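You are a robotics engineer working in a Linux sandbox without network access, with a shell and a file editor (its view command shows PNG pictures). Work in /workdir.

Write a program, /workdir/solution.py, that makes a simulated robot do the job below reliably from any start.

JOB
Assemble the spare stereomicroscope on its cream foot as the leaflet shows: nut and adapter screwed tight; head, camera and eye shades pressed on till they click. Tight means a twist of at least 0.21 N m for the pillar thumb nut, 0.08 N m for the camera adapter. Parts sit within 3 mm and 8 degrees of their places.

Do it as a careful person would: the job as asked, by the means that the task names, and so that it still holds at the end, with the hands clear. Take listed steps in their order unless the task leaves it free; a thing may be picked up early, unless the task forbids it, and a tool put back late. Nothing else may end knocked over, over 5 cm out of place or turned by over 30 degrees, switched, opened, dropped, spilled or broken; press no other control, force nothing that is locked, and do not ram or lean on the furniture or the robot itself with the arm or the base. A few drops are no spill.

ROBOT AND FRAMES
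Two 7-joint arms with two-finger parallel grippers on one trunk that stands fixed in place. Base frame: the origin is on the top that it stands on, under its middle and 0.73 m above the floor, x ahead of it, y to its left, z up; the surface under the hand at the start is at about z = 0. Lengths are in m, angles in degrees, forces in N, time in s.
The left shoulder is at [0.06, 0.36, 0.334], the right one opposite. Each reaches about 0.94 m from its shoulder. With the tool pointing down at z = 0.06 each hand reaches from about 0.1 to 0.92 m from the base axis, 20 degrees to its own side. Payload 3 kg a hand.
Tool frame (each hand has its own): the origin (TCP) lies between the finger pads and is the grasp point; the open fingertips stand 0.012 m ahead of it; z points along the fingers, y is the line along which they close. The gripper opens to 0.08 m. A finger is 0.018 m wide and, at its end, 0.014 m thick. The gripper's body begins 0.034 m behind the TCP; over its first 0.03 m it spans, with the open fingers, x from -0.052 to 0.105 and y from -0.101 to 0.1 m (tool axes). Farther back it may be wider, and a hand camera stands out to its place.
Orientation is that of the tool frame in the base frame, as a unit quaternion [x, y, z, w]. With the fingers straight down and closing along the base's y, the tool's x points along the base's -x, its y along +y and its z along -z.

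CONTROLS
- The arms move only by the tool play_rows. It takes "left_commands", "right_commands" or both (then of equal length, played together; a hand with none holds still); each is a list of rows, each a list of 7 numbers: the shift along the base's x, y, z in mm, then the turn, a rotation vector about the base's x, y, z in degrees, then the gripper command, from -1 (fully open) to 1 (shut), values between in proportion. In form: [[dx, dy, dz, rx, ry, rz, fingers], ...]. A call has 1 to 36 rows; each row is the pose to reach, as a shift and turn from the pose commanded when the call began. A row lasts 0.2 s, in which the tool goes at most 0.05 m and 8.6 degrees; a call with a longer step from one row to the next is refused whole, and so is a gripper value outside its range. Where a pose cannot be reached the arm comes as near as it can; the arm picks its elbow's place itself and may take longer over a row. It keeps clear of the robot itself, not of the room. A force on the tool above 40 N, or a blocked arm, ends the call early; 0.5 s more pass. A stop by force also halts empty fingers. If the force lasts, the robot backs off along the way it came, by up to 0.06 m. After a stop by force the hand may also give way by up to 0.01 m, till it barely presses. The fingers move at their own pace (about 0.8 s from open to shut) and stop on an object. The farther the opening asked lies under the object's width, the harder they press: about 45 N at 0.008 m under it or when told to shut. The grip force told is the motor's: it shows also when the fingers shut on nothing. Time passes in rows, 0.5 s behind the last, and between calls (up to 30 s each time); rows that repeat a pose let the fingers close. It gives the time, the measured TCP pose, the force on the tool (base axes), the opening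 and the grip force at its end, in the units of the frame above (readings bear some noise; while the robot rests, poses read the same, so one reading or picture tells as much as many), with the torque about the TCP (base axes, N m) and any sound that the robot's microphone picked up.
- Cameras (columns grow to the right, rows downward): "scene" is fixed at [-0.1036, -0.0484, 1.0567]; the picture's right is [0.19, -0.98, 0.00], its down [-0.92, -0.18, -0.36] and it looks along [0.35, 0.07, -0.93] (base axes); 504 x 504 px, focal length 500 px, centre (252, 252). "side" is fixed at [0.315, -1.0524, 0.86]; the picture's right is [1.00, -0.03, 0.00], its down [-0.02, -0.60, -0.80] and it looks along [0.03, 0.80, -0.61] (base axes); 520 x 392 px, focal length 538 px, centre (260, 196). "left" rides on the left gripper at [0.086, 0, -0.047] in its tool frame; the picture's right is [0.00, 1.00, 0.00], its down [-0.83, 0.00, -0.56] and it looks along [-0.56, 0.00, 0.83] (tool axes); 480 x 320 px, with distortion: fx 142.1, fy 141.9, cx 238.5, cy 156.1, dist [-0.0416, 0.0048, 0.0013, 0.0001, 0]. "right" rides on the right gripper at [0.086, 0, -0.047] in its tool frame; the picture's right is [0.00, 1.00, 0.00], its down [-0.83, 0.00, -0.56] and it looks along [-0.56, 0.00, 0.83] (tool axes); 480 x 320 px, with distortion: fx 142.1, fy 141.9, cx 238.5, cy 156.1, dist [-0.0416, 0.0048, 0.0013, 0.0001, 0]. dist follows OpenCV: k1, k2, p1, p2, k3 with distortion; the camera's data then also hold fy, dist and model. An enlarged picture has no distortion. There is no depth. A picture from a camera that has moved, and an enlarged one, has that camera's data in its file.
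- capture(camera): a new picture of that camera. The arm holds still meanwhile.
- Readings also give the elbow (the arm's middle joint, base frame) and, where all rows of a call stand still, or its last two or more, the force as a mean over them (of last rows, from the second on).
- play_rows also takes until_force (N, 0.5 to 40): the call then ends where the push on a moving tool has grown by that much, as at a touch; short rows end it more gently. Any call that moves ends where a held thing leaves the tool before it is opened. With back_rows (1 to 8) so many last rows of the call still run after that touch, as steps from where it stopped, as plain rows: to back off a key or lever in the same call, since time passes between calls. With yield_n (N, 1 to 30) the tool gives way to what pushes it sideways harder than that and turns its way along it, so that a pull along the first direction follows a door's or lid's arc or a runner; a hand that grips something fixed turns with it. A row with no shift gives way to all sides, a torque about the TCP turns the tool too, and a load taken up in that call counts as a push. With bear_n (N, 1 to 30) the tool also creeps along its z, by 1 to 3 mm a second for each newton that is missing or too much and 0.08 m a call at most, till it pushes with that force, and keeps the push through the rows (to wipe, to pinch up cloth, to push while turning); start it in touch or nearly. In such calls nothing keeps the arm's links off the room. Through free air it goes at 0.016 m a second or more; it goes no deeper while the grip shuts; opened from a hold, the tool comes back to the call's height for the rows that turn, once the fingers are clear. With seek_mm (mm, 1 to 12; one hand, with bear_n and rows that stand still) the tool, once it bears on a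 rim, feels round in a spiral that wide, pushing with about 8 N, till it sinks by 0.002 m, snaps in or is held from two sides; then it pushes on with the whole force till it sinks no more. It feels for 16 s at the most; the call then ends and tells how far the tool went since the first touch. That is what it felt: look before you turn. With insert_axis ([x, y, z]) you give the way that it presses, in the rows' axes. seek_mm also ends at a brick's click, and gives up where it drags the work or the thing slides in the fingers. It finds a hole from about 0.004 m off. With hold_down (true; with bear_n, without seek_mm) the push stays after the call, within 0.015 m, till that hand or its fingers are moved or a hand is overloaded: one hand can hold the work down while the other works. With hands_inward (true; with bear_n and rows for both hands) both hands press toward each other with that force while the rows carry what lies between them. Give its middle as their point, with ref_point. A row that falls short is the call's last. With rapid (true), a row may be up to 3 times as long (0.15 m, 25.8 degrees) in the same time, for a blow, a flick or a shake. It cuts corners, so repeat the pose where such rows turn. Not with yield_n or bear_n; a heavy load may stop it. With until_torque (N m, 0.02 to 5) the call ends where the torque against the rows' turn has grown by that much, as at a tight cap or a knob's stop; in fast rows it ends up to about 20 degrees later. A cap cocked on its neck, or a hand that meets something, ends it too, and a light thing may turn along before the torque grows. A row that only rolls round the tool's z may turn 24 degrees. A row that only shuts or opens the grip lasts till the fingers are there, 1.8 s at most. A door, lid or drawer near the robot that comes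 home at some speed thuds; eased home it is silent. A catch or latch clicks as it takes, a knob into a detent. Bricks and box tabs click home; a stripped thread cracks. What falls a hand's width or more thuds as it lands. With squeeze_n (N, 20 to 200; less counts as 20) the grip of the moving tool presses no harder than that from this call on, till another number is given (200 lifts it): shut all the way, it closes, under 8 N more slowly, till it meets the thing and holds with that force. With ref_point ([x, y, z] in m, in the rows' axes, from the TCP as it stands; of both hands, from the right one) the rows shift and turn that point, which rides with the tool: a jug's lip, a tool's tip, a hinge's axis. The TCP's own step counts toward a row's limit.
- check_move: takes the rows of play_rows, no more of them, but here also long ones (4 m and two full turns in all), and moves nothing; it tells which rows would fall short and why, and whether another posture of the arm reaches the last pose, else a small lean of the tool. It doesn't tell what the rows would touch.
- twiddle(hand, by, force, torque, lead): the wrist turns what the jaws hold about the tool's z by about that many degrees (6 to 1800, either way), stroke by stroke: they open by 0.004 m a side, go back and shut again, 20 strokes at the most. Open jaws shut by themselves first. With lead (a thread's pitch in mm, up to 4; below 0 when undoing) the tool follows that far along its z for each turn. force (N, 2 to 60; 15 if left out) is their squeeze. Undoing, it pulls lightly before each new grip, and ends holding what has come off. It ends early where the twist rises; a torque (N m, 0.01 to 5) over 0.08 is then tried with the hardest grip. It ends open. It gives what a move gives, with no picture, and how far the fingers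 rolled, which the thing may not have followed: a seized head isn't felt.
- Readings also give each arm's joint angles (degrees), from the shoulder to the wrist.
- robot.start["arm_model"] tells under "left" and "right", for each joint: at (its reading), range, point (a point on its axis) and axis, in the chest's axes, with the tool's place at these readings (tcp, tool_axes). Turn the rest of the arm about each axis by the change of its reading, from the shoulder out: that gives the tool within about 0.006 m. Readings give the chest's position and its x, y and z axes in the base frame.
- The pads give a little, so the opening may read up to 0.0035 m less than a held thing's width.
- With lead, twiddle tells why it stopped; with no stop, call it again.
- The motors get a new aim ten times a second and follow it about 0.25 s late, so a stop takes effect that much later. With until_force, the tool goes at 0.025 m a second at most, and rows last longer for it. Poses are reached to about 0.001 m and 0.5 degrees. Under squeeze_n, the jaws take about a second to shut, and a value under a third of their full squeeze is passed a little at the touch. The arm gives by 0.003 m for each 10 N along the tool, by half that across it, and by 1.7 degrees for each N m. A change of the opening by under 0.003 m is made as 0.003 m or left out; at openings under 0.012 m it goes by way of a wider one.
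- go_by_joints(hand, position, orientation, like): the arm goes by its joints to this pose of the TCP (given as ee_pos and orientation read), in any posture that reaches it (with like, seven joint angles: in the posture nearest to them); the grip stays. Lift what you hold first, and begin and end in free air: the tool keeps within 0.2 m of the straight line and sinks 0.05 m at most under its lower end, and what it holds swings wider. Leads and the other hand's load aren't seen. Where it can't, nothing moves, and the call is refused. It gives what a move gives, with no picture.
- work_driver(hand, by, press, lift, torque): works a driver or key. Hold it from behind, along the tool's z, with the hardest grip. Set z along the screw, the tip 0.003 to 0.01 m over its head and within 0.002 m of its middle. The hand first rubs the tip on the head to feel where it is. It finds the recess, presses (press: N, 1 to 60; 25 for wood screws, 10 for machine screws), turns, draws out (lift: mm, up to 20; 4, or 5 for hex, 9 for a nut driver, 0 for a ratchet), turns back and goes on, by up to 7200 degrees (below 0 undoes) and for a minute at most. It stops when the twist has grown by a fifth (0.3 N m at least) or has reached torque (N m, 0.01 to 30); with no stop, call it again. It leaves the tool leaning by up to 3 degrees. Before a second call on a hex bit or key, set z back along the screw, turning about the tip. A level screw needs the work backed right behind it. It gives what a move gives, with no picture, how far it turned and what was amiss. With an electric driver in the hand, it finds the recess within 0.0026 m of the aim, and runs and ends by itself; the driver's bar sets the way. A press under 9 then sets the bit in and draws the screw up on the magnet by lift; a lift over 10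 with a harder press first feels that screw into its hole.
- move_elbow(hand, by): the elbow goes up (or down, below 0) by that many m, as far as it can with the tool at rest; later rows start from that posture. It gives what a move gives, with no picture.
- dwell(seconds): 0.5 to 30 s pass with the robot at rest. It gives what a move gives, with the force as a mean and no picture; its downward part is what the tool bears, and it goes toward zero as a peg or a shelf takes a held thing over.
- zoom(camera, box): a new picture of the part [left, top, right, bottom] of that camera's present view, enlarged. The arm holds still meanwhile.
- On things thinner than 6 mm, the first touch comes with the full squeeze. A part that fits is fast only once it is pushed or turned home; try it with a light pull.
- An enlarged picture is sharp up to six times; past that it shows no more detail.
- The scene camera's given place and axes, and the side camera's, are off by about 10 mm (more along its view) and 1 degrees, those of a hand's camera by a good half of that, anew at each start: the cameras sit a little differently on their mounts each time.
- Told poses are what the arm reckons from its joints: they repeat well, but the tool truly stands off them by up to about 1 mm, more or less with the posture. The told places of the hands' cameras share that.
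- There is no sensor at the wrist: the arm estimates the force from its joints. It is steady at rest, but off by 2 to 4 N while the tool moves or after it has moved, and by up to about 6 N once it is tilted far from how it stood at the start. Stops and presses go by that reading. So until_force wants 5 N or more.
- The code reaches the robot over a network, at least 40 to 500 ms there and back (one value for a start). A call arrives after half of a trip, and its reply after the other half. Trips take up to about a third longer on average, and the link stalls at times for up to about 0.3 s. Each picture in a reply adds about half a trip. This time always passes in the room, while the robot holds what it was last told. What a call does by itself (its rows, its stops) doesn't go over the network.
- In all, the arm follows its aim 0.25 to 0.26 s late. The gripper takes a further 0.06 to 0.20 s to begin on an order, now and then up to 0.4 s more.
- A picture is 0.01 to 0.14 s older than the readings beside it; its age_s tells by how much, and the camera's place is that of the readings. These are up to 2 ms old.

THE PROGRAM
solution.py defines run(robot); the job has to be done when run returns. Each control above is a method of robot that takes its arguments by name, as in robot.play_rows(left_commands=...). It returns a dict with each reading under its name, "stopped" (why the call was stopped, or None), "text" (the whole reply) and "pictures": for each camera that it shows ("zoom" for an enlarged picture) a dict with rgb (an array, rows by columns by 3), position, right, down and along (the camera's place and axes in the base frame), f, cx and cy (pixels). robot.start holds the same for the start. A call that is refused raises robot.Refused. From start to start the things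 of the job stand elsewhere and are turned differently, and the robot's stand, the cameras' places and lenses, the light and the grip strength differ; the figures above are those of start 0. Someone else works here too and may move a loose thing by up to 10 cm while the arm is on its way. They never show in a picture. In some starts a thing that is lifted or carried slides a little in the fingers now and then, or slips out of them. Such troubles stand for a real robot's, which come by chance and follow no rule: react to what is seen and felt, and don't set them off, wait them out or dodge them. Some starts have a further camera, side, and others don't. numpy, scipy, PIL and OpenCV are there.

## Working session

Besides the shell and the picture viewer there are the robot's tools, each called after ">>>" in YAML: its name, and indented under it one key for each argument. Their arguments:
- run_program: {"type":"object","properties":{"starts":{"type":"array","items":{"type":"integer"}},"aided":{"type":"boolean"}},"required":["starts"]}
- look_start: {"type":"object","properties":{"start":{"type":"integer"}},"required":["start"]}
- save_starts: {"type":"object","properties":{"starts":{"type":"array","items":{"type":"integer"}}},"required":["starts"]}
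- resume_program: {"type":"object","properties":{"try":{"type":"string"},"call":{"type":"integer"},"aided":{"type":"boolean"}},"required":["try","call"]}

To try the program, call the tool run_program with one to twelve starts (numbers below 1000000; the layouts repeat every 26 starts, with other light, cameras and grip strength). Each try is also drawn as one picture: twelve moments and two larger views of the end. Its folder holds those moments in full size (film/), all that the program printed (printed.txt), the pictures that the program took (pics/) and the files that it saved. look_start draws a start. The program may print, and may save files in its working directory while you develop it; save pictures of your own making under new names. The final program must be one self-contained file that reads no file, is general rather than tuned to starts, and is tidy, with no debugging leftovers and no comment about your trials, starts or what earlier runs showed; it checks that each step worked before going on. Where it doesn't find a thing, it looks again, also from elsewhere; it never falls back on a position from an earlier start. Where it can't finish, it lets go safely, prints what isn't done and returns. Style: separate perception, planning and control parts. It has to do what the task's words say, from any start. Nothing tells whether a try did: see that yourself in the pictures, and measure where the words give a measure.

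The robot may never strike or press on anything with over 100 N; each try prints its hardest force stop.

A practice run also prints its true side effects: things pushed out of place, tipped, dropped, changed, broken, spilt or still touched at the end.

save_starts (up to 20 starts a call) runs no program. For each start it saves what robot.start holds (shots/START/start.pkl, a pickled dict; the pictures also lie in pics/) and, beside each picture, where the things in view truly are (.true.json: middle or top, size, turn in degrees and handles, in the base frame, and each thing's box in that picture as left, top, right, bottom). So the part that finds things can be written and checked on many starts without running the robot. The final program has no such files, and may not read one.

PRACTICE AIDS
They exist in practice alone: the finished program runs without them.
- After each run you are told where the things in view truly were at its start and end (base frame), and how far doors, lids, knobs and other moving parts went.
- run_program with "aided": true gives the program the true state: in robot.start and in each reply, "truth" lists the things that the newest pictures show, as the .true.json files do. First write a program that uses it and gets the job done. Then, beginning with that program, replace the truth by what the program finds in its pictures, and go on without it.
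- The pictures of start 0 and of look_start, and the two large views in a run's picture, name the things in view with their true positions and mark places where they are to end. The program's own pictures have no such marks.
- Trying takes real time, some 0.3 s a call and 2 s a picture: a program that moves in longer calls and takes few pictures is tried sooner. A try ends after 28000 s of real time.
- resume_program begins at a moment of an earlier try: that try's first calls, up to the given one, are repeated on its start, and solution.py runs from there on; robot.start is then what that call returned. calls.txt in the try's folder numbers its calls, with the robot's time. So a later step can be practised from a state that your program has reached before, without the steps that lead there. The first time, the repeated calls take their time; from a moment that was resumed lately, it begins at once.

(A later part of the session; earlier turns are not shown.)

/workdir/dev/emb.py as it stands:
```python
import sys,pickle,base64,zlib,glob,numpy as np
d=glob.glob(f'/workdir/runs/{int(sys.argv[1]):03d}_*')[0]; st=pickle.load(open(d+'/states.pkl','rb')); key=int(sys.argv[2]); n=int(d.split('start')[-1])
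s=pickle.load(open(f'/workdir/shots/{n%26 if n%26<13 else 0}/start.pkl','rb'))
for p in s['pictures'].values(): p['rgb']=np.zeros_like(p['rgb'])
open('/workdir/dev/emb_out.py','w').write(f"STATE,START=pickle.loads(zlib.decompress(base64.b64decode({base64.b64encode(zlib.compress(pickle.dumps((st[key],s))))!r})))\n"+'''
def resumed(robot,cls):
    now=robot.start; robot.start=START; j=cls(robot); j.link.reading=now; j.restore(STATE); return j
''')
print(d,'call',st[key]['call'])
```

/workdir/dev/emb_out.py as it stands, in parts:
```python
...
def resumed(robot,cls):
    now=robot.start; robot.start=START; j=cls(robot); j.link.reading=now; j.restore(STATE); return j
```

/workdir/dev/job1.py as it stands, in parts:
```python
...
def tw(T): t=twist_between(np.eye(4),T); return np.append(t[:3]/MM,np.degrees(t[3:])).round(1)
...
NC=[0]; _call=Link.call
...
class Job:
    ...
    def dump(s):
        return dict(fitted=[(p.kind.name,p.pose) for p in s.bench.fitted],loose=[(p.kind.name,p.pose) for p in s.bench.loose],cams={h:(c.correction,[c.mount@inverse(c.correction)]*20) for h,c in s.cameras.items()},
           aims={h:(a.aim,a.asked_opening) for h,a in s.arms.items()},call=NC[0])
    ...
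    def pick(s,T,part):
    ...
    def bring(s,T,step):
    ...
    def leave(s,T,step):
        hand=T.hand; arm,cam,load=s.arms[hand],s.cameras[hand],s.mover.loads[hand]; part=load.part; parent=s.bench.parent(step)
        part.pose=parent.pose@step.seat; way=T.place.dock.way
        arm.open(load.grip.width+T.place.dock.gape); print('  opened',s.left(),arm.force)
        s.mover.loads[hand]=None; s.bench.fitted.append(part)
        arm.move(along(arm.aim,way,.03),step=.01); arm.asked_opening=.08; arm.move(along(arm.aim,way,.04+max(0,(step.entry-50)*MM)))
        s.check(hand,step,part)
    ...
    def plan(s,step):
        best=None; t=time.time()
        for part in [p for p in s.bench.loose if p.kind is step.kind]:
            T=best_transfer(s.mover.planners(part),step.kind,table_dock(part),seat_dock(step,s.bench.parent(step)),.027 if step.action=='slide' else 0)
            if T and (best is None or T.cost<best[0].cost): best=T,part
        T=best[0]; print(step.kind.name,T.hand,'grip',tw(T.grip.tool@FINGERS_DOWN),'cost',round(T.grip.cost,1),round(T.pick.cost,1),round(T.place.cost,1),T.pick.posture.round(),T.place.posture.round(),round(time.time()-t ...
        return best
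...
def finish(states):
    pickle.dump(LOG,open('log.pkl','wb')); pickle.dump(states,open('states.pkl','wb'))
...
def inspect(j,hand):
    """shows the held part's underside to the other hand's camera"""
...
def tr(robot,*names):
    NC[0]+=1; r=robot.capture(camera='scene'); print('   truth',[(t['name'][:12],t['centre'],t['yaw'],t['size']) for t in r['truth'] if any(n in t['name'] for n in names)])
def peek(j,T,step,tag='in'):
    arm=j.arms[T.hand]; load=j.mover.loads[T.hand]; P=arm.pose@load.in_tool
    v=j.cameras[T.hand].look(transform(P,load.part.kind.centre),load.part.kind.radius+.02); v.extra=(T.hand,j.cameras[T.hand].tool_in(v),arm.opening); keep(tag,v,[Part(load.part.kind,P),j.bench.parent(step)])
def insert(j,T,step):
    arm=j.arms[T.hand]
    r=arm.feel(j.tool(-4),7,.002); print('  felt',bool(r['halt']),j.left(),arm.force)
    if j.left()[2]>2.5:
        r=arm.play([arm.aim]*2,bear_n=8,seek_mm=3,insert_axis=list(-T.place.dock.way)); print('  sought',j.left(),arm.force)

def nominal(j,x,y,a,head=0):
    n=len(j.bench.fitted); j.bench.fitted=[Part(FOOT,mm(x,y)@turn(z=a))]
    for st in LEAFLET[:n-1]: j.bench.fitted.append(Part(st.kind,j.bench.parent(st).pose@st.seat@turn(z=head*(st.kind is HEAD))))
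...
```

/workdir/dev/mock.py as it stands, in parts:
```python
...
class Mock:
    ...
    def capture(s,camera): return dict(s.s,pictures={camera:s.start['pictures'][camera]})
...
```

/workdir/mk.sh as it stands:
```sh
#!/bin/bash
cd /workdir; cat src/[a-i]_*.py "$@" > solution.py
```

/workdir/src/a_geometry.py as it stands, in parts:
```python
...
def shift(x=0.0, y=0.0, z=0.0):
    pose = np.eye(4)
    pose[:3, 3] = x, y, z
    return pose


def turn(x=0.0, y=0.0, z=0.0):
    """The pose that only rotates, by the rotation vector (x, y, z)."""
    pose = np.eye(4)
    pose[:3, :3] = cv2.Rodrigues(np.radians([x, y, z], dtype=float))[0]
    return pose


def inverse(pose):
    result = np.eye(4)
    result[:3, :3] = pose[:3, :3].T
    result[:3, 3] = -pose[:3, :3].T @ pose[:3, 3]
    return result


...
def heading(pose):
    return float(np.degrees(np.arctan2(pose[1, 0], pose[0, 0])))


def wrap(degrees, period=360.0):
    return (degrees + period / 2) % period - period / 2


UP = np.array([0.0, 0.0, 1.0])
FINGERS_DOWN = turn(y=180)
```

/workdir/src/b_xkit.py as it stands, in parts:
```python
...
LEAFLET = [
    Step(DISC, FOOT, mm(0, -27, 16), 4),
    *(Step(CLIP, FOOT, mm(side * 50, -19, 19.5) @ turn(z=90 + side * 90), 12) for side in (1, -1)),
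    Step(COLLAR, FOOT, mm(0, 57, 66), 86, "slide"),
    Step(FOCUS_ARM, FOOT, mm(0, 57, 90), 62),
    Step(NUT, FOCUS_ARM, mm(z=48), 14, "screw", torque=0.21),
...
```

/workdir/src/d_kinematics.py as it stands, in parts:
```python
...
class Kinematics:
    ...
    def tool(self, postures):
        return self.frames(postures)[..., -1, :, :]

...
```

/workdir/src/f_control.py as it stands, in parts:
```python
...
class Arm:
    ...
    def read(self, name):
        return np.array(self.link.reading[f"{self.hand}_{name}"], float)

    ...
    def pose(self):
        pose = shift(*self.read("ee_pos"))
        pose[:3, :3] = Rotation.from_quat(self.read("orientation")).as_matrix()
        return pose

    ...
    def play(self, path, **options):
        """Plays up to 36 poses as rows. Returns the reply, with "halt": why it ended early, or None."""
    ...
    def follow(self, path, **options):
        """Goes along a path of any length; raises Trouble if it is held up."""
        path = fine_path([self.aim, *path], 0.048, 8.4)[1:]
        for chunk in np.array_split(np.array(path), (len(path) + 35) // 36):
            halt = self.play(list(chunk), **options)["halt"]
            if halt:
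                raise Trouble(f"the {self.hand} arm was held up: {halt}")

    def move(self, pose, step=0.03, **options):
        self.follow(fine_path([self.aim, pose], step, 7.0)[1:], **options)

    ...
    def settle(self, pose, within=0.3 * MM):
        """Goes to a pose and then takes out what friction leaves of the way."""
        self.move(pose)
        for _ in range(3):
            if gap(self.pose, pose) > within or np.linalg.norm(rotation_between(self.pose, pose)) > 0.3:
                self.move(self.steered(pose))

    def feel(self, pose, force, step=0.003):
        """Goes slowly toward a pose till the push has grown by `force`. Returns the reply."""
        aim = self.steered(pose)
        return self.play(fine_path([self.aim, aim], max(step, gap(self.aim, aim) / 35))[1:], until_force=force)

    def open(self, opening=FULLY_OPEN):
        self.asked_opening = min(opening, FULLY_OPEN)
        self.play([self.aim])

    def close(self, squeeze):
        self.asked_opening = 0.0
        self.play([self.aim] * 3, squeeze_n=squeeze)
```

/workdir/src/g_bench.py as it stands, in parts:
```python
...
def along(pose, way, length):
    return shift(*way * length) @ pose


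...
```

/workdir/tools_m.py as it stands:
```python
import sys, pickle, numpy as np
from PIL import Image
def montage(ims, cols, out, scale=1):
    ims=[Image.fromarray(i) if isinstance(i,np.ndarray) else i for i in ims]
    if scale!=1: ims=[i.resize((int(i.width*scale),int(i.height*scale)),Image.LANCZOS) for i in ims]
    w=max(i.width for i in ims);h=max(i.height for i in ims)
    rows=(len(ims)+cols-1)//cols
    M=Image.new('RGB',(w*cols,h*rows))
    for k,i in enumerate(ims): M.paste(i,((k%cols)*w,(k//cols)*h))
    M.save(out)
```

>>> resume_program:
  try: "019_start0"
  call: 349
  aided: true

```text
start 0: the program ran to its end; ended at 870 s after 43 calls; force stops 0; side effects: none; picture: runs/020_start0/film.png
truly, at the start (base frame, m): microscope foot middle [0.371, 0.078, 0.076], turned -73.0 degrees; stage disc middle [0.323, 0.276, 0.005], turned 160.0 degrees; stage clip middle [0.454, 0.213, 0.009], turned 159.0 degrees; stage clip middle [0.402, 0.358, 0.009], turned -118.0 degrees; stop collar middle [0.403, 0.27, 0.012], turned -174.0 degrees; focus arm middle [0.448, 0.479, 0.024], turned -96.0 degrees; blue focus wheel middle [0.335, 0.396, 0.01], turned 88.0 degrees; blue focus wheel middle [0.258, 0.377, 0.01], turned 79.0 degrees; yellow-banded light ring middle [0.198, -0.097, 0.018], turned 168.0 degrees; zoom objective middle [0.211, -0.288, 0.044], turned 174.0 degrees; ribbed zoom ring middle [0.323, -0.235, 0.01], turned -22.0 degrees; eyepiece middle [0.196, 0.0, 0.025], turned 167.0 degrees; eyepiece middle [0.431, -0.185, 0.025], turned -43.0 degrees; pillar thumb nut middle [0.227, 0.194, 0.01], turned 163.0 degrees; binocular head middle [0.295, -0.129, 0.035], turned -80.0 degrees; camera adapter middle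 [0.12, -0.105, 0.015], turned 119.0 degrees
truly, at the end (base frame, m): microscope foot middle [0.372, 0.079, 0.076], turned -73.0 degrees; stage disc middle [0.346, 0.07, 0.021], turned -168.0 degrees; stage clip middle [0.343, 0.108, 0.029], turned -72.0 degrees; stage clip middle [0.364, 0.038, 0.029], turned 107.0 degrees; stop collar middle [0.426, 0.095, 0.078], turned -73.0 degrees; focus arm middle [0.38, 0.081, 0.114], turned -73.0 degrees; blue focus wheel middle [0.436, 0.065, 0.116], turned -163.0 degrees; blue focus wheel middle [0.417, 0.126, 0.116], turned 17.0 degrees; yellow-banded light ring middle [0.346, 0.07, 0.12], turned -176.0 degrees; zoom objective middle [0.345, 0.069, 0.138], turned 91.0 degrees; ribbed zoom ring middle [0.346, 0.07, 0.158], turned 76.0 degrees; eyepiece middle [0.196, 0.0, 0.025], turned 167.0 degrees; eyepiece middle [0.431, -0.185, 0.025], turned -43.0 degrees; pillar thumb nut middle [0.426, 0.095, 0.147], turned 85.0 degrees; binocular head middle [0.339, 0.07, 0.203], turned -97.0 degrees; camera adapter middle [0.358, 0.068, 0.229], turned -171.0 degrees
2.   0.  75.   0. ] cost 3.8 1.5 0.0 [  80.   15.    1.  133.    7.   47. -165.] [ 29.   9. -10. 125.  49. 108.  33.] 0.1 s
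  look1 [-0.   0.5 -0.  -0.8 -0.  -0. ] 0.5
  look2 [ 0.3 -0.4  0.2 -0.1 -0.  -0. ] 0.48 lag [-0.1  1.2  0.3  0.8  0.4  0.3]
  lag [-0.1 -0.4  0.5 -0.1  0.1  0.1]
  down False [ 0.1 -0.2 -0.7 -0.1  0.1  0.1] [1.4 0.8 1.3]
  closed 0.0287 0.0285 45.0 [ 0.3 -0.1 -0.3  0.3 -0.4 -0.1] [0.8 0.8 1. ]
  in hand loose [ 0.5 -0.2  0.   0.  -1.4 -0. ] 0.55 tight [ 0.3 -0.2  0.5 -0.  -0.1 -0. ] 0.6
  parent1 [-0.1 -0.5 -0.1 -0.  -0.  -0.2] 0.56
  in hand loose [ 0.2 -0.2  0.3  0.1 -1.2  0.2] 0.69 tight [ 0.2 -0.2  0.5 -0.  -0.2 -0. ] 0.68
  parent2 [ 0.  -0.4  0.   0.   0.  -0.2] 0.64
  at 9 [ 0.6  0.2 21.6 -0.1  0.1  0.3] [ 0.4 -1.7  1.2]
  at 4 [-0.3 -0.1 17.6  0.2 -0.2 -0.2] [ 0.7 -2.4  1.6]
      # 371 play_rows stopped in row 9 (left hand): the force on the tool changed by as much as was asked; the c {}
  felt True [ 0.7 -0.3  4.3 -0.1 -0.5 -0.2] [ 1.9 -2.   2.7]
   truth [('binocular he', [0.339, 0.069, 0.203], -77.0, [0.09, 0.071, 0.07]), ('camera adapt', [0.358, 0.073, 0.232], 27.0, [0.029, 0.029, 0.041])]
  opened [-0.7  0.   4.3 -0.   0.1 -0.2] [ 0.6 -2.   2.9]
  CHECK [ 0.1 -0.7  3.4 -0.2 -0.   0. ] 0.8
   truth [('binocular he', [0.339, 0.069, 0.203], -77.0, [0.09, 0.071, 0.07]), ('camera adapt', [0.358, 0.073, 0.232], 27.0, [0.029, 0.029, 0.041])]
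  regrip look left [-1.1 -0.4 -0.5 -0.3  0.7  0. ] 0.6
      # 384 twiddle  {'fingers rolled': 360.0, 'strokes': 4}
  tw [-1.5  0.9 -0.8 -0.1  0.2  0.3]
   truth [('zoom objecti', [0.345, 0.07, 0.138], 117.0, [0.051, 0.051, 0.088]), ('binocular he', [0.339, 0.068, 0.203], -71.0, [0.09, 0.071, 0.07]), ('camera adapt', [0.358, 0.074, 0.231], 34.0, [0.029, 0.029, 0.041])]
      # 386 twiddle  {'fingers rolled': 360.0, 'strokes': 4}
  tw [-0.9  1.8 -0.4 -0.3  0.1  0.5]
   truth [('zoom objecti', [0.346, 0.07, 0.138], 122.0, [0.051, 0.051, 0.088]), ('binocular he', [0.34, 0.067, 0.203], -66.0, [0.09, 0.071, 0.07]), ('camera adapt', [0.358, 0.075, 0.23], 48.0, [0.029, 0.029, 0.041])]
      # 388 twiddle the twist at the wrist rose to the torque asked for {'fingers rolled': 196.0, 'strokes': 4}
  tw [ -1.    1.1  -1.1  -0.4   0.4 -13.8]
   truth [('zoom objecti', [0.346, 0.07, 0.138], 93.0, [0.051, 0.051, 0.088]), ('binocular he', [0.339, 0.071, 0.203], -95.0, [0.09, 0.071, 0.07]), ('camera adapt', [0.359, 0.069, 0.229], -169.0, [0.029, 0.029, 0.041])]
  CHECK [ 5.8 -1.1 -2.7 -0.   0.3 -0. ] 0.6
```

```bash
cd /workdir && head -30 runs/020*/printed.txt | cut -c1-220; python dev/show.py 20 all : 4 1
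```

```text
camera adapter left grip [ 3.9  0.  22.   0.  75.   0. ] cost 3.8 1.5 0.0 [  80.   15.    1.  133.    7.   47. -165.] [ 29.   9. -10. 125.  49. 108.  33.] 0.1 s
  look1 [-0.   0.5 -0.  -0.8 -0.  -0. ] 0.5
  look2 [ 0.3 -0.4  0.2 -0.1 -0.  -0. ] 0.48 lag [-0.1  1.2  0.3  0.8  0.4  0.3]
  lag [-0.1 -0.4  0.5 -0.1  0.1  0.1]
  down False [ 0.1 -0.2 -0.7 -0.1  0.1  0.1] [1.4 0.8 1.3]
  closed 0.0287 0.0285 45.0 [ 0.3 -0.1 -0.3  0.3 -0.4 -0.1] [0.8 0.8 1. ]
  in hand loose [ 0.5 -0.2  0.   0.  -1.4 -0. ] 0.55 tight [ 0.3 -0.2  0.5 -0.  -0.1 -0. ] 0.6
  parent1 [-0.1 -0.5 -0.1 -0.  -0.  -0.2] 0.56
  in hand loose [ 0.2 -0.2  0.3  0.1 -1.2  0.2] 0.69 tight [ 0.2 -0.2  0.5 -0.  -0.2 -0. ] 0.68
  parent2 [ 0.  -0.4  0.   0.   0.  -0.2] 0.64
  at 9 [ 0.6  0.2 21.6 -0.1  0.1  0.3] [ 0.4 -1.7  1.2]
  at 4 [-0.3 -0.1 17.6  0.2 -0.2 -0.2] [ 0.7 -2.4  1.6]
      # 371 play_rows stopped in row 9 (left hand): the force on the tool changed by as much as was asked; the c {}
  felt True [ 0.7 -0.3  4.3 -0.1 -0.5 -0.2] [ 1.9 -2.   2.7]
   truth [('binocular he', [0.339, 0.069, 0.203], -77.0, [0.09, 0.071, 0.07]), ('camera adapt', [0.358, 0.073, 0.232], 27.0, [0.029, 0.029, 0.041])]
  opened [-0.7  0.   4.3 -0.   0.1 -0.2] [ 0.6 -2.   2.9]
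  CHECK [ 0.1 -0.7  3.4 -0.2 -0.   0. ] 0.8
   truth [('binocular he', [0.339, 0.069, 0.203], -77.0, [0.09, 0.071, 0.07]), ('camera adapt', [0.358, 0.073, 0.232], 27.0, [0.029, 0.029, 0.041])]
  regrip look left [-1.1 -0.4 -0.5 -0.3  0.7  0. ] 0.6
      # 384 twiddle  {'fingers rolled': 360.0, 'strokes': 4}
  tw [-1.5  0.9 -0.8 -0.1  0.2  0.3]
   truth [('zoom objecti', [0.345, 0.07, 0.138], 117.0, [0.051, 0.051, 0.088]), ('binocular he', [0.339, 0.068, 0.203], -71.0, [0.09, 0.071, 0.07]), ('camera adapt', [0.358, 0.074, 0.231], 34.0, [0.029, 0.029, 0.041])]
      # 386 twiddle  {'fingers rolled': 360.0, 'strokes': 4}
  tw [-0.9  1.8 -0.4 -0.3  0.1  0.5]
   truth [('zoom objecti', [0.346, 0.07, 0.138], 122.0, [0.051, 0.051, 0.088]), ('binocular he', [0.34, 0.067, 0.203], -66.0, [0.09, 0.071, 0.07]), ('camera adapt', [0.358, 0.075, 0.23], 48.0, [0.029, 0.029, 0.041])]
      # 388 twiddle the twist at the wrist rose to the torque asked for {'fingers rolled': 196.0, 'strokes': 4}
  tw [ -1.    1.1  -1.1  -0.4   0.4 -13.8]
   truth [('zoom objecti', [0.346, 0.07, 0.138], 93.0, [0.051, 0.051, 0.088]), ('binocular he', [0.339, 0.071, 0.203], -95.0, [0.09, 0.071, 0.07]), ('camera adapt', [0.359, 0.069, 0.229], -169.0, [0.029, 0.029, 0.041])]
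  CHECK [ 5.8 -1.1 -2.7 -0.   0.3 -0. ] 0.6
12 12
```

View /workdir/m.png

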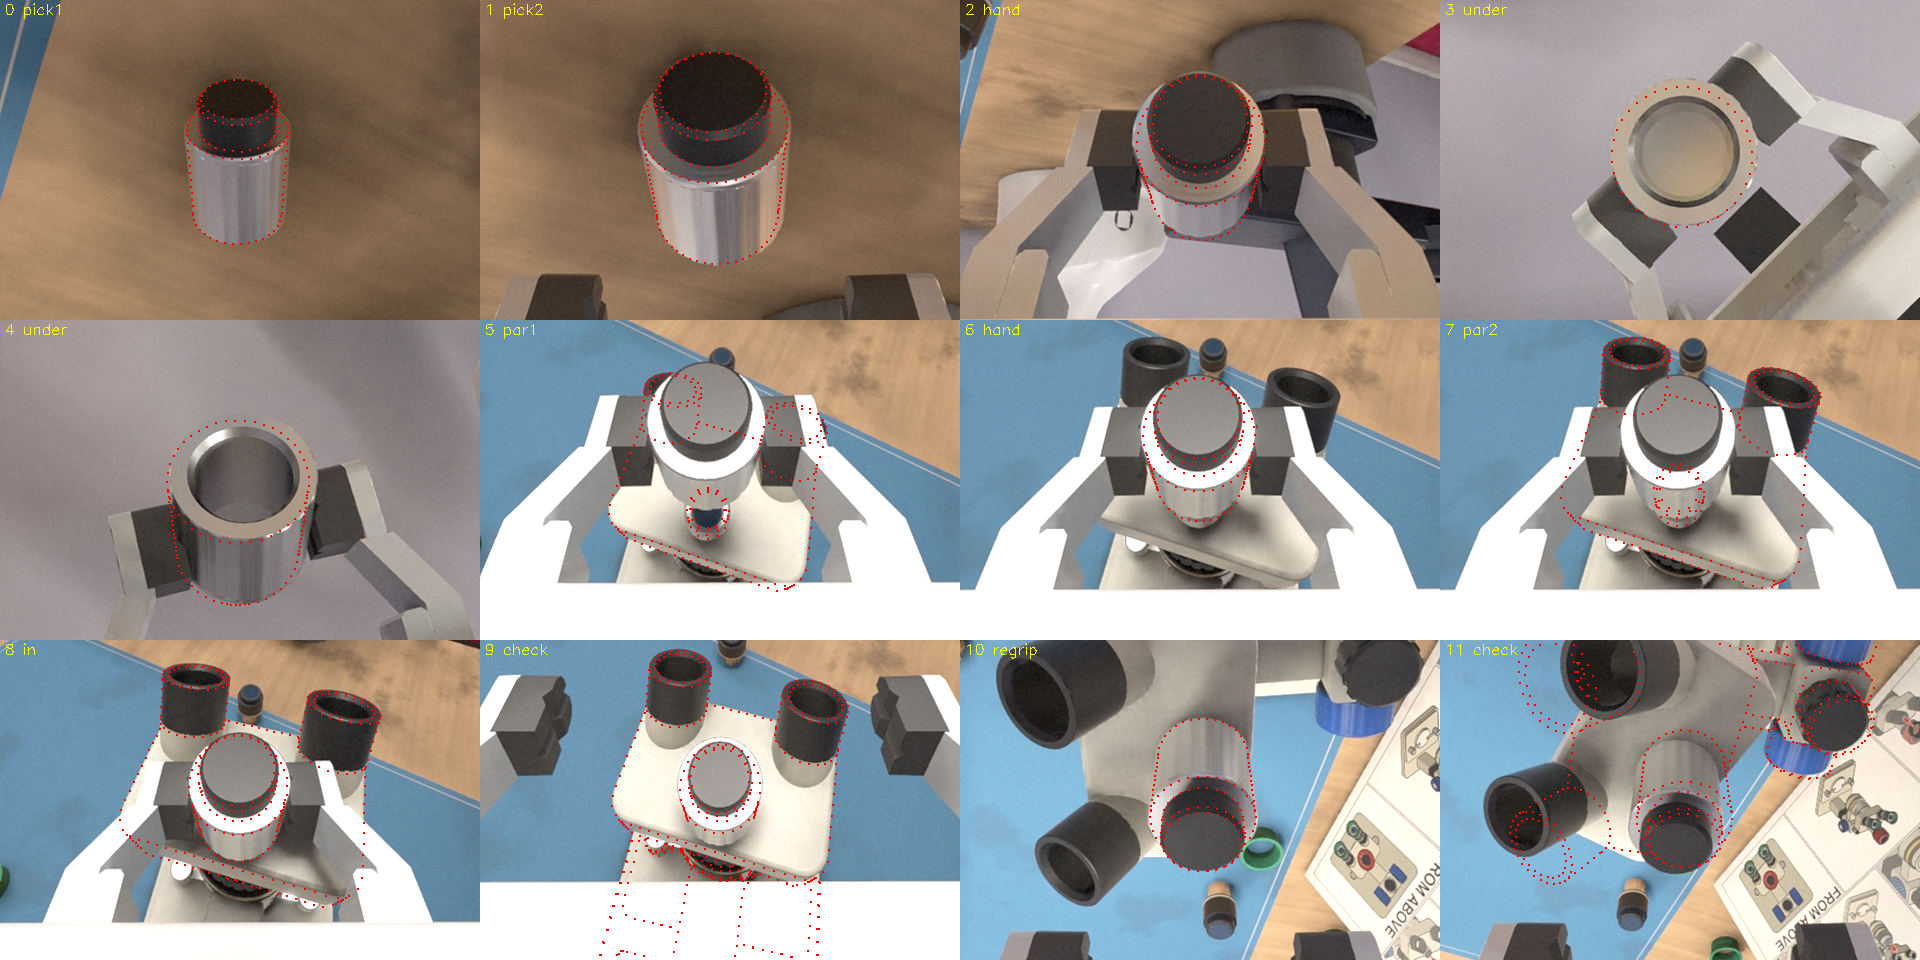

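```bash
cd /workdir && python dev/emb.py 20 1; cat > dev/exp1.py <<'E'
def run(robot):
    j=resumed(robot,Job); states={}
    A=j.arms['left']; A.aim=A.pose; A.asked_opening=.04
    def ya():
        r=robot.capture(camera='left'); d={t['name']:t for t in r['truth']}; return d['binocular head']['yaw'],wrap(d['camera adapter']['yaw']-d['binocular head']['yaw'])
    print(heading(A.pose),A.posture)
    T0=shift(.3585,.069,A.pose[2,3])@turn(z=-5)@FINGERS_DOWN@turn(z=0)
    if abs(wrap(heading(T0)-heading(A.pose)))>90: T0=T0@turn(z=180)
    A.move(T0); A.settle(T0); A.close(200); P0=A.pose; out=[]
    for a in [0,-10,-20,-30,-40,-30]+list(range(-24,40,3)):
        r=A.play([T0@turn(z=a)]*3); R=A.pose
        out.append(f"{tw(inverse(P0)@R)[5]:.0f}: {float(A.read('wrist_torque')@R[:3,2]):.2f} F{A.read('mean force')[1]:.0f} d{(R-P0)[1,3]*1000:.1f} {ya()} {r.get('heard','')}")
    print('\n'.join(out))
E
./mk.sh dev/job1.py dev/emb_out.py dev/exp1.py; tail -8 runs/020*/calls.txt
```

```text
/workdir/runs/020_start0 call 389
385 808.4 s capture
386 839.0 s twiddle
387 839.1 s capture
388 866.9 s twiddle
389 867.0 s capture
390 868.1 s play_rows
391 869.4 s play_rows
392 869.5 s zoom
```

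>>> resume_program:
  try: "020_start0"
  call: 389
  aided: true

```text
start 0: the program ran to its end; ended at 914 s after 62 calls; force stops 0; side effects: ms tube is still touched; picture: runs/021_start0/film.png
truly, at the start (base frame, m): microscope foot middle [0.371, 0.078, 0.076], turned -73.0 degrees; stage disc middle [0.323, 0.276, 0.005], turned 160.0 degrees; stage clip middle [0.454, 0.213, 0.009], turned 159.0 degrees; stage clip middle [0.402, 0.358, 0.009], turned -118.0 degrees; stop collar middle [0.403, 0.27, 0.012], turned -174.0 degrees; focus arm middle [0.448, 0.479, 0.024], turned -96.0 degrees; blue focus wheel middle [0.335, 0.396, 0.01], turned 88.0 degrees; blue focus wheel middle [0.258, 0.377, 0.01], turned 79.0 degrees; yellow-banded light ring middle [0.198, -0.097, 0.018], turned 168.0 degrees; zoom objective middle [0.211, -0.288, 0.044], turned 174.0 degrees; ribbed zoom ring middle [0.323, -0.235, 0.01], turned -22.0 degrees; eyepiece middle [0.196, 0.0, 0.025], turned 167.0 degrees; eyepiece middle [0.431, -0.185, 0.025], turned -43.0 degrees; pillar thumb nut middle [0.227, 0.194, 0.01], turned 163.0 degrees; binocular head middle [0.295, -0.129, 0.035], turned -80.0 degrees; camera adapter middle [0.12, -0.105, 0.015], turned 119.0 degrees
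truly, at the end (base frame, m): microscope foot middle [0.372, 0.079, 0.076], turned -73.0 degrees; stage disc middle [0.346, 0.071, 0.021], turned -168.0 degrees; stage clip middle [0.343, 0.108, 0.029], turned -72.0 degrees; stage clip middle [0.364, 0.038, 0.029], turned 107.0 degrees; stop collar middle [0.426, 0.095, 0.078], turned -74.0 degrees; focus arm middle [0.38, 0.082, 0.114], turned -74.0 degrees; blue focus wheel middle [0.435, 0.064, 0.116], turned -164.0 degrees; blue focus wheel middle [0.417, 0.126, 0.116], turned 16.0 degrees; yellow-banded light ring middle [0.345, 0.073, 0.12], turned 174.0 degrees; zoom objective middle [0.346, 0.074, 0.138], turned 58.0 degrees; ribbed zoom ring middle [0.347, 0.074, 0.158], turned 42.0 degrees; eyepiece middle [0.196, 0.0, 0.025], turned 167.0 degrees; eyepiece middle [0.431, -0.185, 0.025], turned -43.0 degrees; pillar thumb nut middle [0.426, 0.095, 0.147], turned 85.0 degrees; binocular head middle [0.342, 0.079, 0.204], turned -131.0 degrees; camera adapter middle [0.357, 0.067, 0.23], turned 154.0 degrees
116.50242274534799 [ 28.8 -15.4  15.5 149.9   4.7  46.  -23.1]
0: -0.10 F1 d-0.1 (-96.0, -74.0) 
-9: 0.10 F4 d0.5 (-87.0, -73.0) 
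-19: -0.00 F3 d0.2 (-86.0, -64.0) 
-29: 0.09 F3 d0.4 (-86.0, -54.0) 
-40: 0.04 F3 d0.4 (-86.0, -44.0) 
-30: 0.02 F1 d0.4 (-87.0, -53.0) 
-24: -0.03 F1 d-0.4 (-88.0, -58.0) 
-21: 0.01 F1 d-0.8 (-91.0, -58.0) 
-17: 0.04 F0 d-0.4 (-93.0, -59.0) 
-15: -0.03 F0 d-0.7 (-96.0, -59.0) 
-12: -0.18 F1 d-0.4 (-97.0, -60.0) 
-9: -0.07 F2 d-0.6 (-99.0, -61.0) 
-6: -0.14 F-2 d-0.7 (-102.0, -62.0) 
-2: -0.12 F-2 d-0.6 (-104.0, -63.0) 
0: 0.02 F-1 d-0.9 (-105.0, -65.0) 
3: 0.01 F-3 d-1.0 (-106.0, -67.0) 
6: 0.02 F-3 d-0.9 (-108.0, -67.0) 
9: -0.12 F-3 d-0.9 (-109.0, -69.0) 
12: -0.18 F-1 d-1.2 (-112.0, -69.0) 
16: -0.07 F-2 d-0.9 (-115.0, -69.0) 
18: -0.14 F-3 d-0.9 (-117.0, -70.0) 
21: -0.11 F-3 d-0.9 (-117.0, -73.0) 
24: -0.05 F-2 d-1.0 (-118.0, -74.0) 
27: -0.12 F-2 d-1.1 (-119.0, -76.0) 
30: 0.00 F-2 d-1.0 (-122.0, -76.0) 
33: -0.14 F-3 d-1.3 (-125.0, -76.0) 
36: -0.19 F-4 d-1.5 (-128.0, -76.0) 
39: 0.02 F-2 d-1.8 (-131.0, -75.0)
```

```bash
cd /workdir && cat > dev/exp1.py <<'E'
def run(robot):
    j=resumed(robot,Job); states={}
    A=j.arms['left']; A.aim=A.pose; A.asked_opening=.04
    def ya():
        r=robot.capture(camera='left'); d={t['name']:t for t in r['truth']}; return d['binocular head']['yaw'],wrap(d['camera adapter']['yaw']-d['binocular head']['yaw']),d['zoom objective']['centre'][:2]
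    T0=shift(.3585,.069,A.pose[2,3])@turn(z=-5)@FINGERS_DOWN@turn(z=0)
    if abs(wrap(heading(T0)-heading(A.pose)))>90: T0=T0@turn(z=180)
    A.move(T0); A.settle(T0); A.close(200); out=[]
    C=shift(.346,.070); A.follow([C@turn(z=a)@inverse(C)@T0 for a in range(4,25,4)]); print('turned back',ya())
    T0=A.aim; P0=A.pose
    for a in [0,-10,-20,-30,-40,-30,-24]+list(range(-20,50,4)):
        T=T0@turn(z=a); T[2,3]=A.aim[2,3]
        r=A.play([T]*(10 if a==0 else 3),bear_n=25,hold_down=True); R=A.pose
        out.append(f"{tw(inverse(P0)@R)[5]:.0f}: {float(A.read('wrist_torque')@R[:3,2]):.2f} F{A.force} d{(R-P0)[:3,3]*1000} {ya()} {r.get('heard','')}")
    print('\n'.join(out))
E
./mk.sh dev/job1.py dev/emb_out.py dev/exp1.py
```

```text
(no output)
```

>>> resume_program:
  try: "020_start0"
  call: 389
  aided: true

```text
start 0: the program ran to its end; ended at 915 s after 58 calls; force stops 0; side effects: ms tube is still touched; picture: runs/022_start0/film.png
truly, at the start (base frame, m): microscope foot middle [0.371, 0.078, 0.076], turned -73.0 degrees; stage disc middle [0.323, 0.276, 0.005], turned 160.0 degrees; stage clip middle [0.454, 0.213, 0.009], turned 159.0 degrees; stage clip middle [0.402, 0.358, 0.009], turned -118.0 degrees; stop collar middle [0.403, 0.27, 0.012], turned -174.0 degrees; focus arm middle [0.448, 0.479, 0.024], turned -96.0 degrees; blue focus wheel middle [0.335, 0.396, 0.01], turned 88.0 degrees; blue focus wheel middle [0.258, 0.377, 0.01], turned 79.0 degrees; yellow-banded light ring middle [0.198, -0.097, 0.018], turned 168.0 degrees; zoom objective middle [0.211, -0.288, 0.044], turned 174.0 degrees; ribbed zoom ring middle [0.323, -0.235, 0.01], turned -22.0 degrees; eyepiece middle [0.196, 0.0, 0.025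], turned 167.0 degrees; eyepiece middle [0.431, -0.185, 0.025], turned -43.0 degrees; pillar thumb nut middle [0.227, 0.194, 0.01], turned 163.0 degrees; binocular head middle [0.295, -0.129, 0.035], turned -80.0 degrees; camera adapter middle [0.12, -0.105, 0.015], turned 119.0 degrees
truly, at the end (base frame, m): microscope foot middle [0.372, 0.079, 0.076], turned -73.0 degrees; stage disc middle [0.346, 0.071, 0.021], turned -168.0 degrees; stage clip middle [0.343, 0.108, 0.029], turned -72.0 degrees; stage clip middle [0.364, 0.038, 0.029], turned 107.0 degrees; stop collar middle [0.426, 0.095, 0.078], turned -74.0 degrees; focus arm middle [0.38, 0.082, 0.114], turned -75.0 degrees; blue focus wheel middle [0.435, 0.064, 0.116], turned -165.0 degrees; blue focus wheel middle [0.418, 0.126, 0.116], turned 15.0 degrees; yellow-banded light ring middle [0.345, 0.073, 0.12], turned -178.0 degrees; zoom objective middle [0.345, 0.074, 0.138], turned 90.0 degrees; ribbed zoom ring middle [0.345, 0.075, 0.158], turned 75.0 degrees; eyepiece middle [0.196, 0.0, 0.025], turned 167.0 degrees; eyepiece middle [0.431, -0.185, 0.025], turned -43.0 degrees; pillar thumb nut middle [0.426, 0.095, 0.147], turned 85.0 degrees; binocular head middle [0.339, 0.076, 0.204], turned -98.0 degrees; camera adapter middle [0.358, 0.074, 0.229], turned -174.0 degrees
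   # 412 play_rows  {'left_still pressing with': 25}
      # 413 play_rows  {'left_still pressing with': 25}
      # 414 play_rows  {'left_still pressing with': 25}
      # 415 play_rows  {'left_still pressing with': 25}
      # 416 play_rows  {'left_still pressing with': 25}
      # 417 play_rows  {'left_still pressing with': 25}
      # 418 play_rows  {'left_still pressing with': 25}
      # 419 play_rows  {'left_still pressing with': 25}
      # 420 play_rows  {'left_still pressing with': 25}
      # 421 play_rows  {'left_still pressing with': 25}
-0: 0.03 F[-2.6  5.9 24.5] d[ 1.  -0.7 -0.4] (-72.0, -73.0, [0.346, 0.07]) 
-10: 0.17 F[-1.5  5.2 25.2] d[ 0.7 -1.4 -0.3] (-69.0, -67.0, [0.346, 0.068]) 
-20: 0.10 F[-0.4  0.6 23.9] d[ 0.7 -1.3 -0.3] (-69.0, -57.0, [0.346, 0.069]) 
-30: 0.03 F[ 0.  -2.6 26.3] d[ 0.6 -1.1 -0.3] (-69.0, -46.0, [0.346, 0.069]) 
-40: -0.03 F[ 1.9 -2.  26.2] d[ 0.7 -1.1 -0.3] (-69.0, -37.0, [0.346, 0.069]) 
-30: 0.14 F[ 4.2 -2.3 25.3] d[ 0.4 -0.9 -0.4] (-70.0, -45.0, [0.346, 0.069]) 
-24: 0.06 F[ 4.3 -3.3 24.6] d[ 0.2 -0.6 -0.4] (-70.0, -52.0, [0.346, 0.069]) 
-20: 0.10 F[ 4.6 -3.7 25.1] d[ 0.4 -0.2 -0.7] (-70.0, -56.0, [0.346, 0.07]) 
-16: -0.12 F[ 3.  -4.4 25. ] d[ 0.2  0.  -0.7] (-70.0, -59.0, [0.345, 0.07]) 
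-12: -0.06 F[ 3.3 -2.3 23.2] d[ 0.2  0.2 -0.7] (-70.0, -63.0, [0.345, 0.07]) 
-8: -0.00 F[ 2.   2.  25.5] d[ 0.1  0.1 -0.7] (-70.0, -67.0, [0.345, 0.07]) 
-4: -0.09 F[ 3.9 -0.9 23.9] d[ 0.   0.3 -0.7] (-70.0, -71.0, [0.345, 0.07]) 
-0: -0.02 F[ 3.   4.5 26.7] d[-0.1  0.  -0.8] (-71.0, -74.0, [0.345, 0.07]) 
4: -0.19 F[ 2.5  4.4 26.9] d[ 0.3 -0.3 -0.8] (-73.0, -76.0, [0.345, 0.071]) 
8: -0.05 F[-0.4  4.7 26.8] d[ 0.2 -1.  -0.9] (-77.0, -76.0, [0.345, 0.071]) 
12: -0.15 F[ 0.5  0.8 27. ] d[ 0.3 -1.1 -0.9] (-81.0, -76.0, [0.345, 0.071]) 
16: -0.23 F[ 0.3 -1.8 26.6] d[ 0.2 -1.3 -0.9] (-85.0, -76.0, [0.345, 0.072]) 
20: -0.21 F[ 1.2 -5.2 25.6] d[ 0.2 -1.  -0.8] (-88.0, -76.0, [0.345, 0.072]) 
24: -0.15 F[ 3.2 -6.3 23.9] d[ 0.5 -0.6 -0.7] (-89.0, -76.0, [0.345, 0.073]) 
28: -0.03 F[ 3.6 -4.5 23.5] d[-0.1  0.1 -0.6] (-89.0, -76.0, [0.344, 0.073]) 
32: -0.13 F[ 1.1 -6.  24.4] d[-0.3 -0.6 -1.4] (-90.0, -75.0, [0.345, 0.073]) 
35: -0.29 F[-1.  -5.8 25.3] d[-0.2 -0.5 -1.9] (-90.0, -76.0, [0.345, 0.073]) 
40: -0.24 F[-2.1 -5.4 24.7] d[-0.1 -0.6 -2. ] (-95.0, -75.0, [0.345, 0.074]) 
44: -0.35 F[-1.6 -6.  25.1] d[ 0.2 -0.7 -2.2] (-97.0, -76.0, [0.345, 0.074]) 
48: -0.30 F[-1.2 -7.3 26.3] d[ 0.4 -0.3 -3.3] (-98.0, -76.0, [0.345, 0.074])
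```

```bash
cd /workdir && cat >> dev/job1.py <<'E'
def press(j,T,step,robot,forces=(10,14,18,24,30)):
    arm=j.arms[T.hand]
    r=arm.feel(j.tool(-6),6,.002); print('  felt',bool(r['halt']),j.left(),arm.force); peek(j,T,step)
    for F in forces:
        if r.get('heard'): break
        r=arm.feel(j.tool(-12),F,.002); print('  felt',F,bool(r['halt']),j.left(),arm.force); tr(robot,'head')
    peek(j,T,step)
E
cat > dev/exp1.py <<'E'
def run(robot):
    j=resumed(robot,Job); states={}
    A=j.arms['left']; A.aim=A.pose; A.asked_opening=.04
    T0=shift(.3585,.069,A.pose[2,3])@turn(z=-5)@FINGERS_DOWN@turn(z=0)
    if abs(wrap(heading(T0)-heading(A.pose)))>90: T0=T0@turn(z=180)
    A.move(T0); A.settle(T0); A.close(200); out=[]
    C=shift(.346,.070); A.follow([C@turn(z=a)@inverse(C)@T0 for a in range(4,25,4)]); A.open(.05); A.move(along(A.aim,UP,.08)); nominal(j,372,79,-73,0); tr(robot,'head','adapter')
    try:
        for i in range(13,18):
            states[i]=j.dump(); print('== step',i,'call',NC[0]); step=LEAFLET[i]
            T,part=j.plan(step); j.pick(T,part)
            if i in(13,16): inspect(j,T.hand)
            j.bring(T,step)
            if step.action=='press': press(j,T,step,robot)
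            else: insert(j,T,step)
            j.leave(T,step); tr(robot,'head')
        states[18]=j.dump()
    finally: finish(states)
E
./mk.sh dev/job1.py dev/emb_out.py dev/exp1.py
```

```text
(no output)
```

>>> resume_program:
  try: "020_start0"
  call: 389
  aided: true

```text
start 0: the program crashed; ended at 969 s after 69 calls; force stops 0; side effects: none; picture: runs/023_start0/film.png
truly, at the start (base frame, m): microscope foot middle [0.371, 0.078, 0.076], turned -73.0 degrees; stage disc middle [0.323, 0.276, 0.005], turned 160.0 degrees; stage clip middle [0.454, 0.213, 0.009], turned 159.0 degrees; stage clip middle [0.402, 0.358, 0.009], turned -118.0 degrees; stop collar middle [0.403, 0.27, 0.012], turned -174.0 degrees; focus arm middle [0.448, 0.479, 0.024], turned -96.0 degrees; blue focus wheel middle [0.335, 0.396, 0.01], turned 88.0 degrees; blue focus wheel middle [0.258, 0.377, 0.01], turned 79.0 degrees; yellow-banded light ring middle [0.198, -0.097, 0.018], turned 168.0 degrees; zoom objective middle [0.211, -0.288, 0.044], turned 174.0 degrees; ribbed zoom ring middle [0.323, -0.235, 0.01], turned -22.0 degrees; eyepiece middle [0.196, 0.0, 0.025], turned 167.0 degrees; eyepiece middle [0.431, -0.185, 0.025], turned -43.0 degrees; pillar thumb nut middle [0.227, 0.194, 0.01], turned 163.0 degrees; binocular head middle [0.295, -0.129, 0.035], turned -80.0 degrees; camera adapter middle [0.12, -0.105, 0.015], turned 119.0 degrees
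truly, at the end (base frame, m): microscope foot middle [0.372, 0.079, 0.076], turned -73.0 degrees; stage disc middle [0.346, 0.07, 0.021], turned -168.0 degrees; stage clip middle [0.343, 0.108, 0.029], turned -72.0 degrees; stage clip middle [0.364, 0.038, 0.029], turned 107.0 degrees; stop collar middle [0.426, 0.095, 0.078], turned -73.0 degrees; focus arm middle [0.38, 0.081, 0.114], turned -73.0 degrees; blue focus wheel middle [0.436, 0.065, 0.116], turned -163.0 degrees; blue focus wheel middle [0.417, 0.126, 0.116], turned 17.0 degrees; yellow-banded light ring middle [0.346, 0.07, 0.12], turned -173.0 degrees; zoom objective middle [0.346, 0.071, 0.138], turned 116.0 degrees; ribbed zoom ring middle [0.346, 0.071, 0.158], turned 101.0 degrees; eyepiece middle [0.196, 0.0, 0.025], turned 167.0 degrees; eyepiece middle [0.323, 0.032, 0.236], turned -111.0 degrees; pillar thumb nut middle [0.426, 0.095, 0.147], turned 85.0 degrees; binocular head middle [0.34, 0.069, 0.203], turned -72.0 degrees; camera adapter middle [0.358, 0.075, 0.229], turned -146.0 degrees
l changed by as much as was asked; the  {'heard': 'snap'}
  felt 18 True [ 1.   0.5 -0.1  0.1 -0.5 -0.2] [ 0.  -1.5  1.5]
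   truth [('binocular he', [0.339, 0.069, 0.203], -72.0, [0.09, 0.071, 0.07])]
  opened [-0.2  0.3 -0.2 -0.   0.1 -0.2] [-1.6 -1.   1. ]
  CHECK [-0.2  1.5 -0.6 -0.2  0.  -0. ] 0.8
   truth [('binocular he', [0.34, 0.069, 0.203], -72.0, [0.09, 0.071, 0.07])]
== step 14 call 435
eyepiece left grip [ 0.  0. 37.  0.  0.  0.] cost 0.0 0.1 0.0 [ 57.  33.  -2. 102.   1.  45.  55.] [ 68. -25.   1. 149. -36.  58.  15.] 0.1 s
  look1 [-2.   0.8  0.   0.   0.  -0. ] 0.68
  look2 [ 0.2 -0.2 -0.6  0.  -0.   0. ] 0.67 lag [ 0.9 -0.3  0.   0.1 -0.   0.5]
  lag [ 0.1 -0.1  0.2  0.1  0.  -0.1]
  down False [-0.1 -0.1  0.6  0.1  0.  -0. ] [-0.7  2.2  0.8]
  closed 0.0278 0.028 45.3 [ 0.  -0.  -0.2 -0.  -0.  -0.1] [-0.7  2.1  0.9]
  in hand loose [-1.2 -0.   0.2 -0.1  0.1  0. ] 0.58 tight [-0.8 -0.  -0.1 -0.  -0.2  0. ] 0.55
  parent1 [-0.2 -0.8  0.2 -0.1 -0.   0.9] 0.63
  in hand loose [-0.9 -0.2 -0.2  0.   0.  -0. ] 0.59 tight [-0.6 -0.2 -0.5 -0.  -0.2  0. ] 0.59
  parent2 [ 0.   0.3 -0.3  0.  -0.   0.1] 0.56
  at 9 [ 0.9 -0.8 29.7 -0.2  0.1 -0.1] [-0.4  1.5 -1.7]
  at 4 [ 0.   1.  23.2  0.1 -0.   0.4] [-0.1  2.7 -0.2]
      # 453 play_rows stopped in row 14 (left hand): the force on the tool changed by as much as was asked; the  {}
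  felt True [-0.2  0.7 -0.2  0.  -0.2  0. ] [-0.1  2.8  0.5]
  opened [-0.5 -0.4  0.3  0.  -0.2  0. ] [0.1 1.6 0. ]
  CHECK [ 0.1 -0.2 -0.3  0.   0.4 -0. ] 0.76
   truth [('binocular he', [0.34, 0.069, 0.203], -72.0, [0.09, 0.071, 0.07])]
== step 15 call 458
eyepiece left grip [ 0.  0. 37.  0.  0.  0.] cost 0.0 0.3 0.3 [ 67.  -5.   2. 159.   0.  25. -81.] [ 70. -37.  -2. 158. -36.  62.  15.] 0.2 s
Traceback (most recent call last):
  File "solution.py", line 1394, in run
    T,part=j.plan(step); j.pick(T,part)
                         ~~~~~~^^^^^^^^
  File "solution.py", line 1261, in pick
    s.mover.travel(hand,T.pick.posture)
    ~~~~~~~~~~~~~~^^^^^^^^^^^^^^^^^^^^^
  File "solution.py", line 1199, in travel
    self.route(hand, posture)
    ~~~~~~~~~~^^^^^^^^^^^^^^^
  File "solution.py", line 1190, in route
    raise Trouble(f"the {hand} arm has no free way")
<run_path>.Trouble: the left arm has no free way
```

```bash
cd /workdir && grep -E "==|felt|sought|CHECK|heard|grip|truth|parent|closed" runs/023*/printed.txt | head -70| cut -c1-170; python dev/show.py 23 under,in,check,par2 : 5 .8
```

```text
   truth [('binocular he', [0.339, 0.068, 0.203], -72.0, [0.09, 0.071, 0.07]), ('camera adapt', [0.358, 0.074, 0.229], -146.0, [0.029, 0.029, 0.041])]
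== step 13 call 399
camera right grip [ 0.  0. 26.  0.  0.  0.] cost 0.0 1.0 0.1 [  1.  -8.  -3. 166.  -1.  22.  -1.] [ 44.  -4.  11. 122.   1.  61.  53.] 0.2 s
  closed 0.0426 0.0438 45.0 [0.1 0.1 0.  0.  0.  0. ] [-1.6 -1.5  1.7]
  parent1 [-0.2 -0.1  0.6  0.  -0.   0. ] 0.49
  parent2 [-0.1 -0.4  0.8 -0.1 -0.   0. ] 0.44
  felt True [ 0.9 -0.2  6.5  0.1  0.3 -0.5] [-0.2 -1.1  3.1]
  felt 10 True [ 0.9  0.1  4.4 -0.2 -0.1  0.1] [-0.6 -2.1  2.3]
   truth [('binocular he', [0.339, 0.069, 0.203], -72.0, [0.09, 0.071, 0.07])]
  felt 14 True [ 0.2  0.2  2.  -0.1  0.2  0.1] [-0.8 -0.6 -2.5]
   truth [('binocular he', [0.339, 0.069, 0.203], -72.0, [0.09, 0.071, 0.07])]
      # 428 play_rows stopped in row 8 (right hand): the force on the tool changed by as much as was asked; the  {'heard': 'snap'}
  felt 18 True [ 1.   0.5 -0.1  0.1 -0.5 -0.2] [ 0.  -1.5  1.5]
   truth [('binocular he', [0.339, 0.069, 0.203], -72.0, [0.09, 0.071, 0.07])]
  CHECK [-0.2  1.5 -0.6 -0.2  0.  -0. ] 0.8
   truth [('binocular he', [0.34, 0.069, 0.203], -72.0, [0.09, 0.071, 0.07])]
== step 14 call 435
eyepiece left grip [ 0.  0. 37.  0.  0.  0.] cost 0.0 0.1 0.0 [ 57.  33.  -2. 102.   1.  45.  55.] [ 68. -25.   1. 149. -36.  58.  15.] 0.1 s
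  closed 0.0278 0.028 45.3 [ 0.  -0.  -0.2 -0.  -0.  -0.1] [-0.7  2.1  0.9]
  parent1 [-0.2 -0.8  0.2 -0.1 -0.   0.9] 0.63
  parent2 [ 0.   0.3 -0.3  0.  -0.   0.1] 0.56
  felt True [-0.2  0.7 -0.2  0.  -0.2  0. ] [-0.1  2.8  0.5]
  CHECK [ 0.1 -0.2 -0.3  0.   0.4 -0. ] 0.76
   truth [('binocular he', [0.34, 0.069, 0.203], -72.0, [0.09, 0.071, 0.07])]
== step 15 call 458
eyepiece left grip [ 0.  0. 37.  0.  0.  0.] cost 0.0 0.3 0.3 [ 67.  -5.   2. 159.   0.  25. -81.] [ 70. -37.  -2. 158. -36.  62.  15.] 0.2 s
18 8
```

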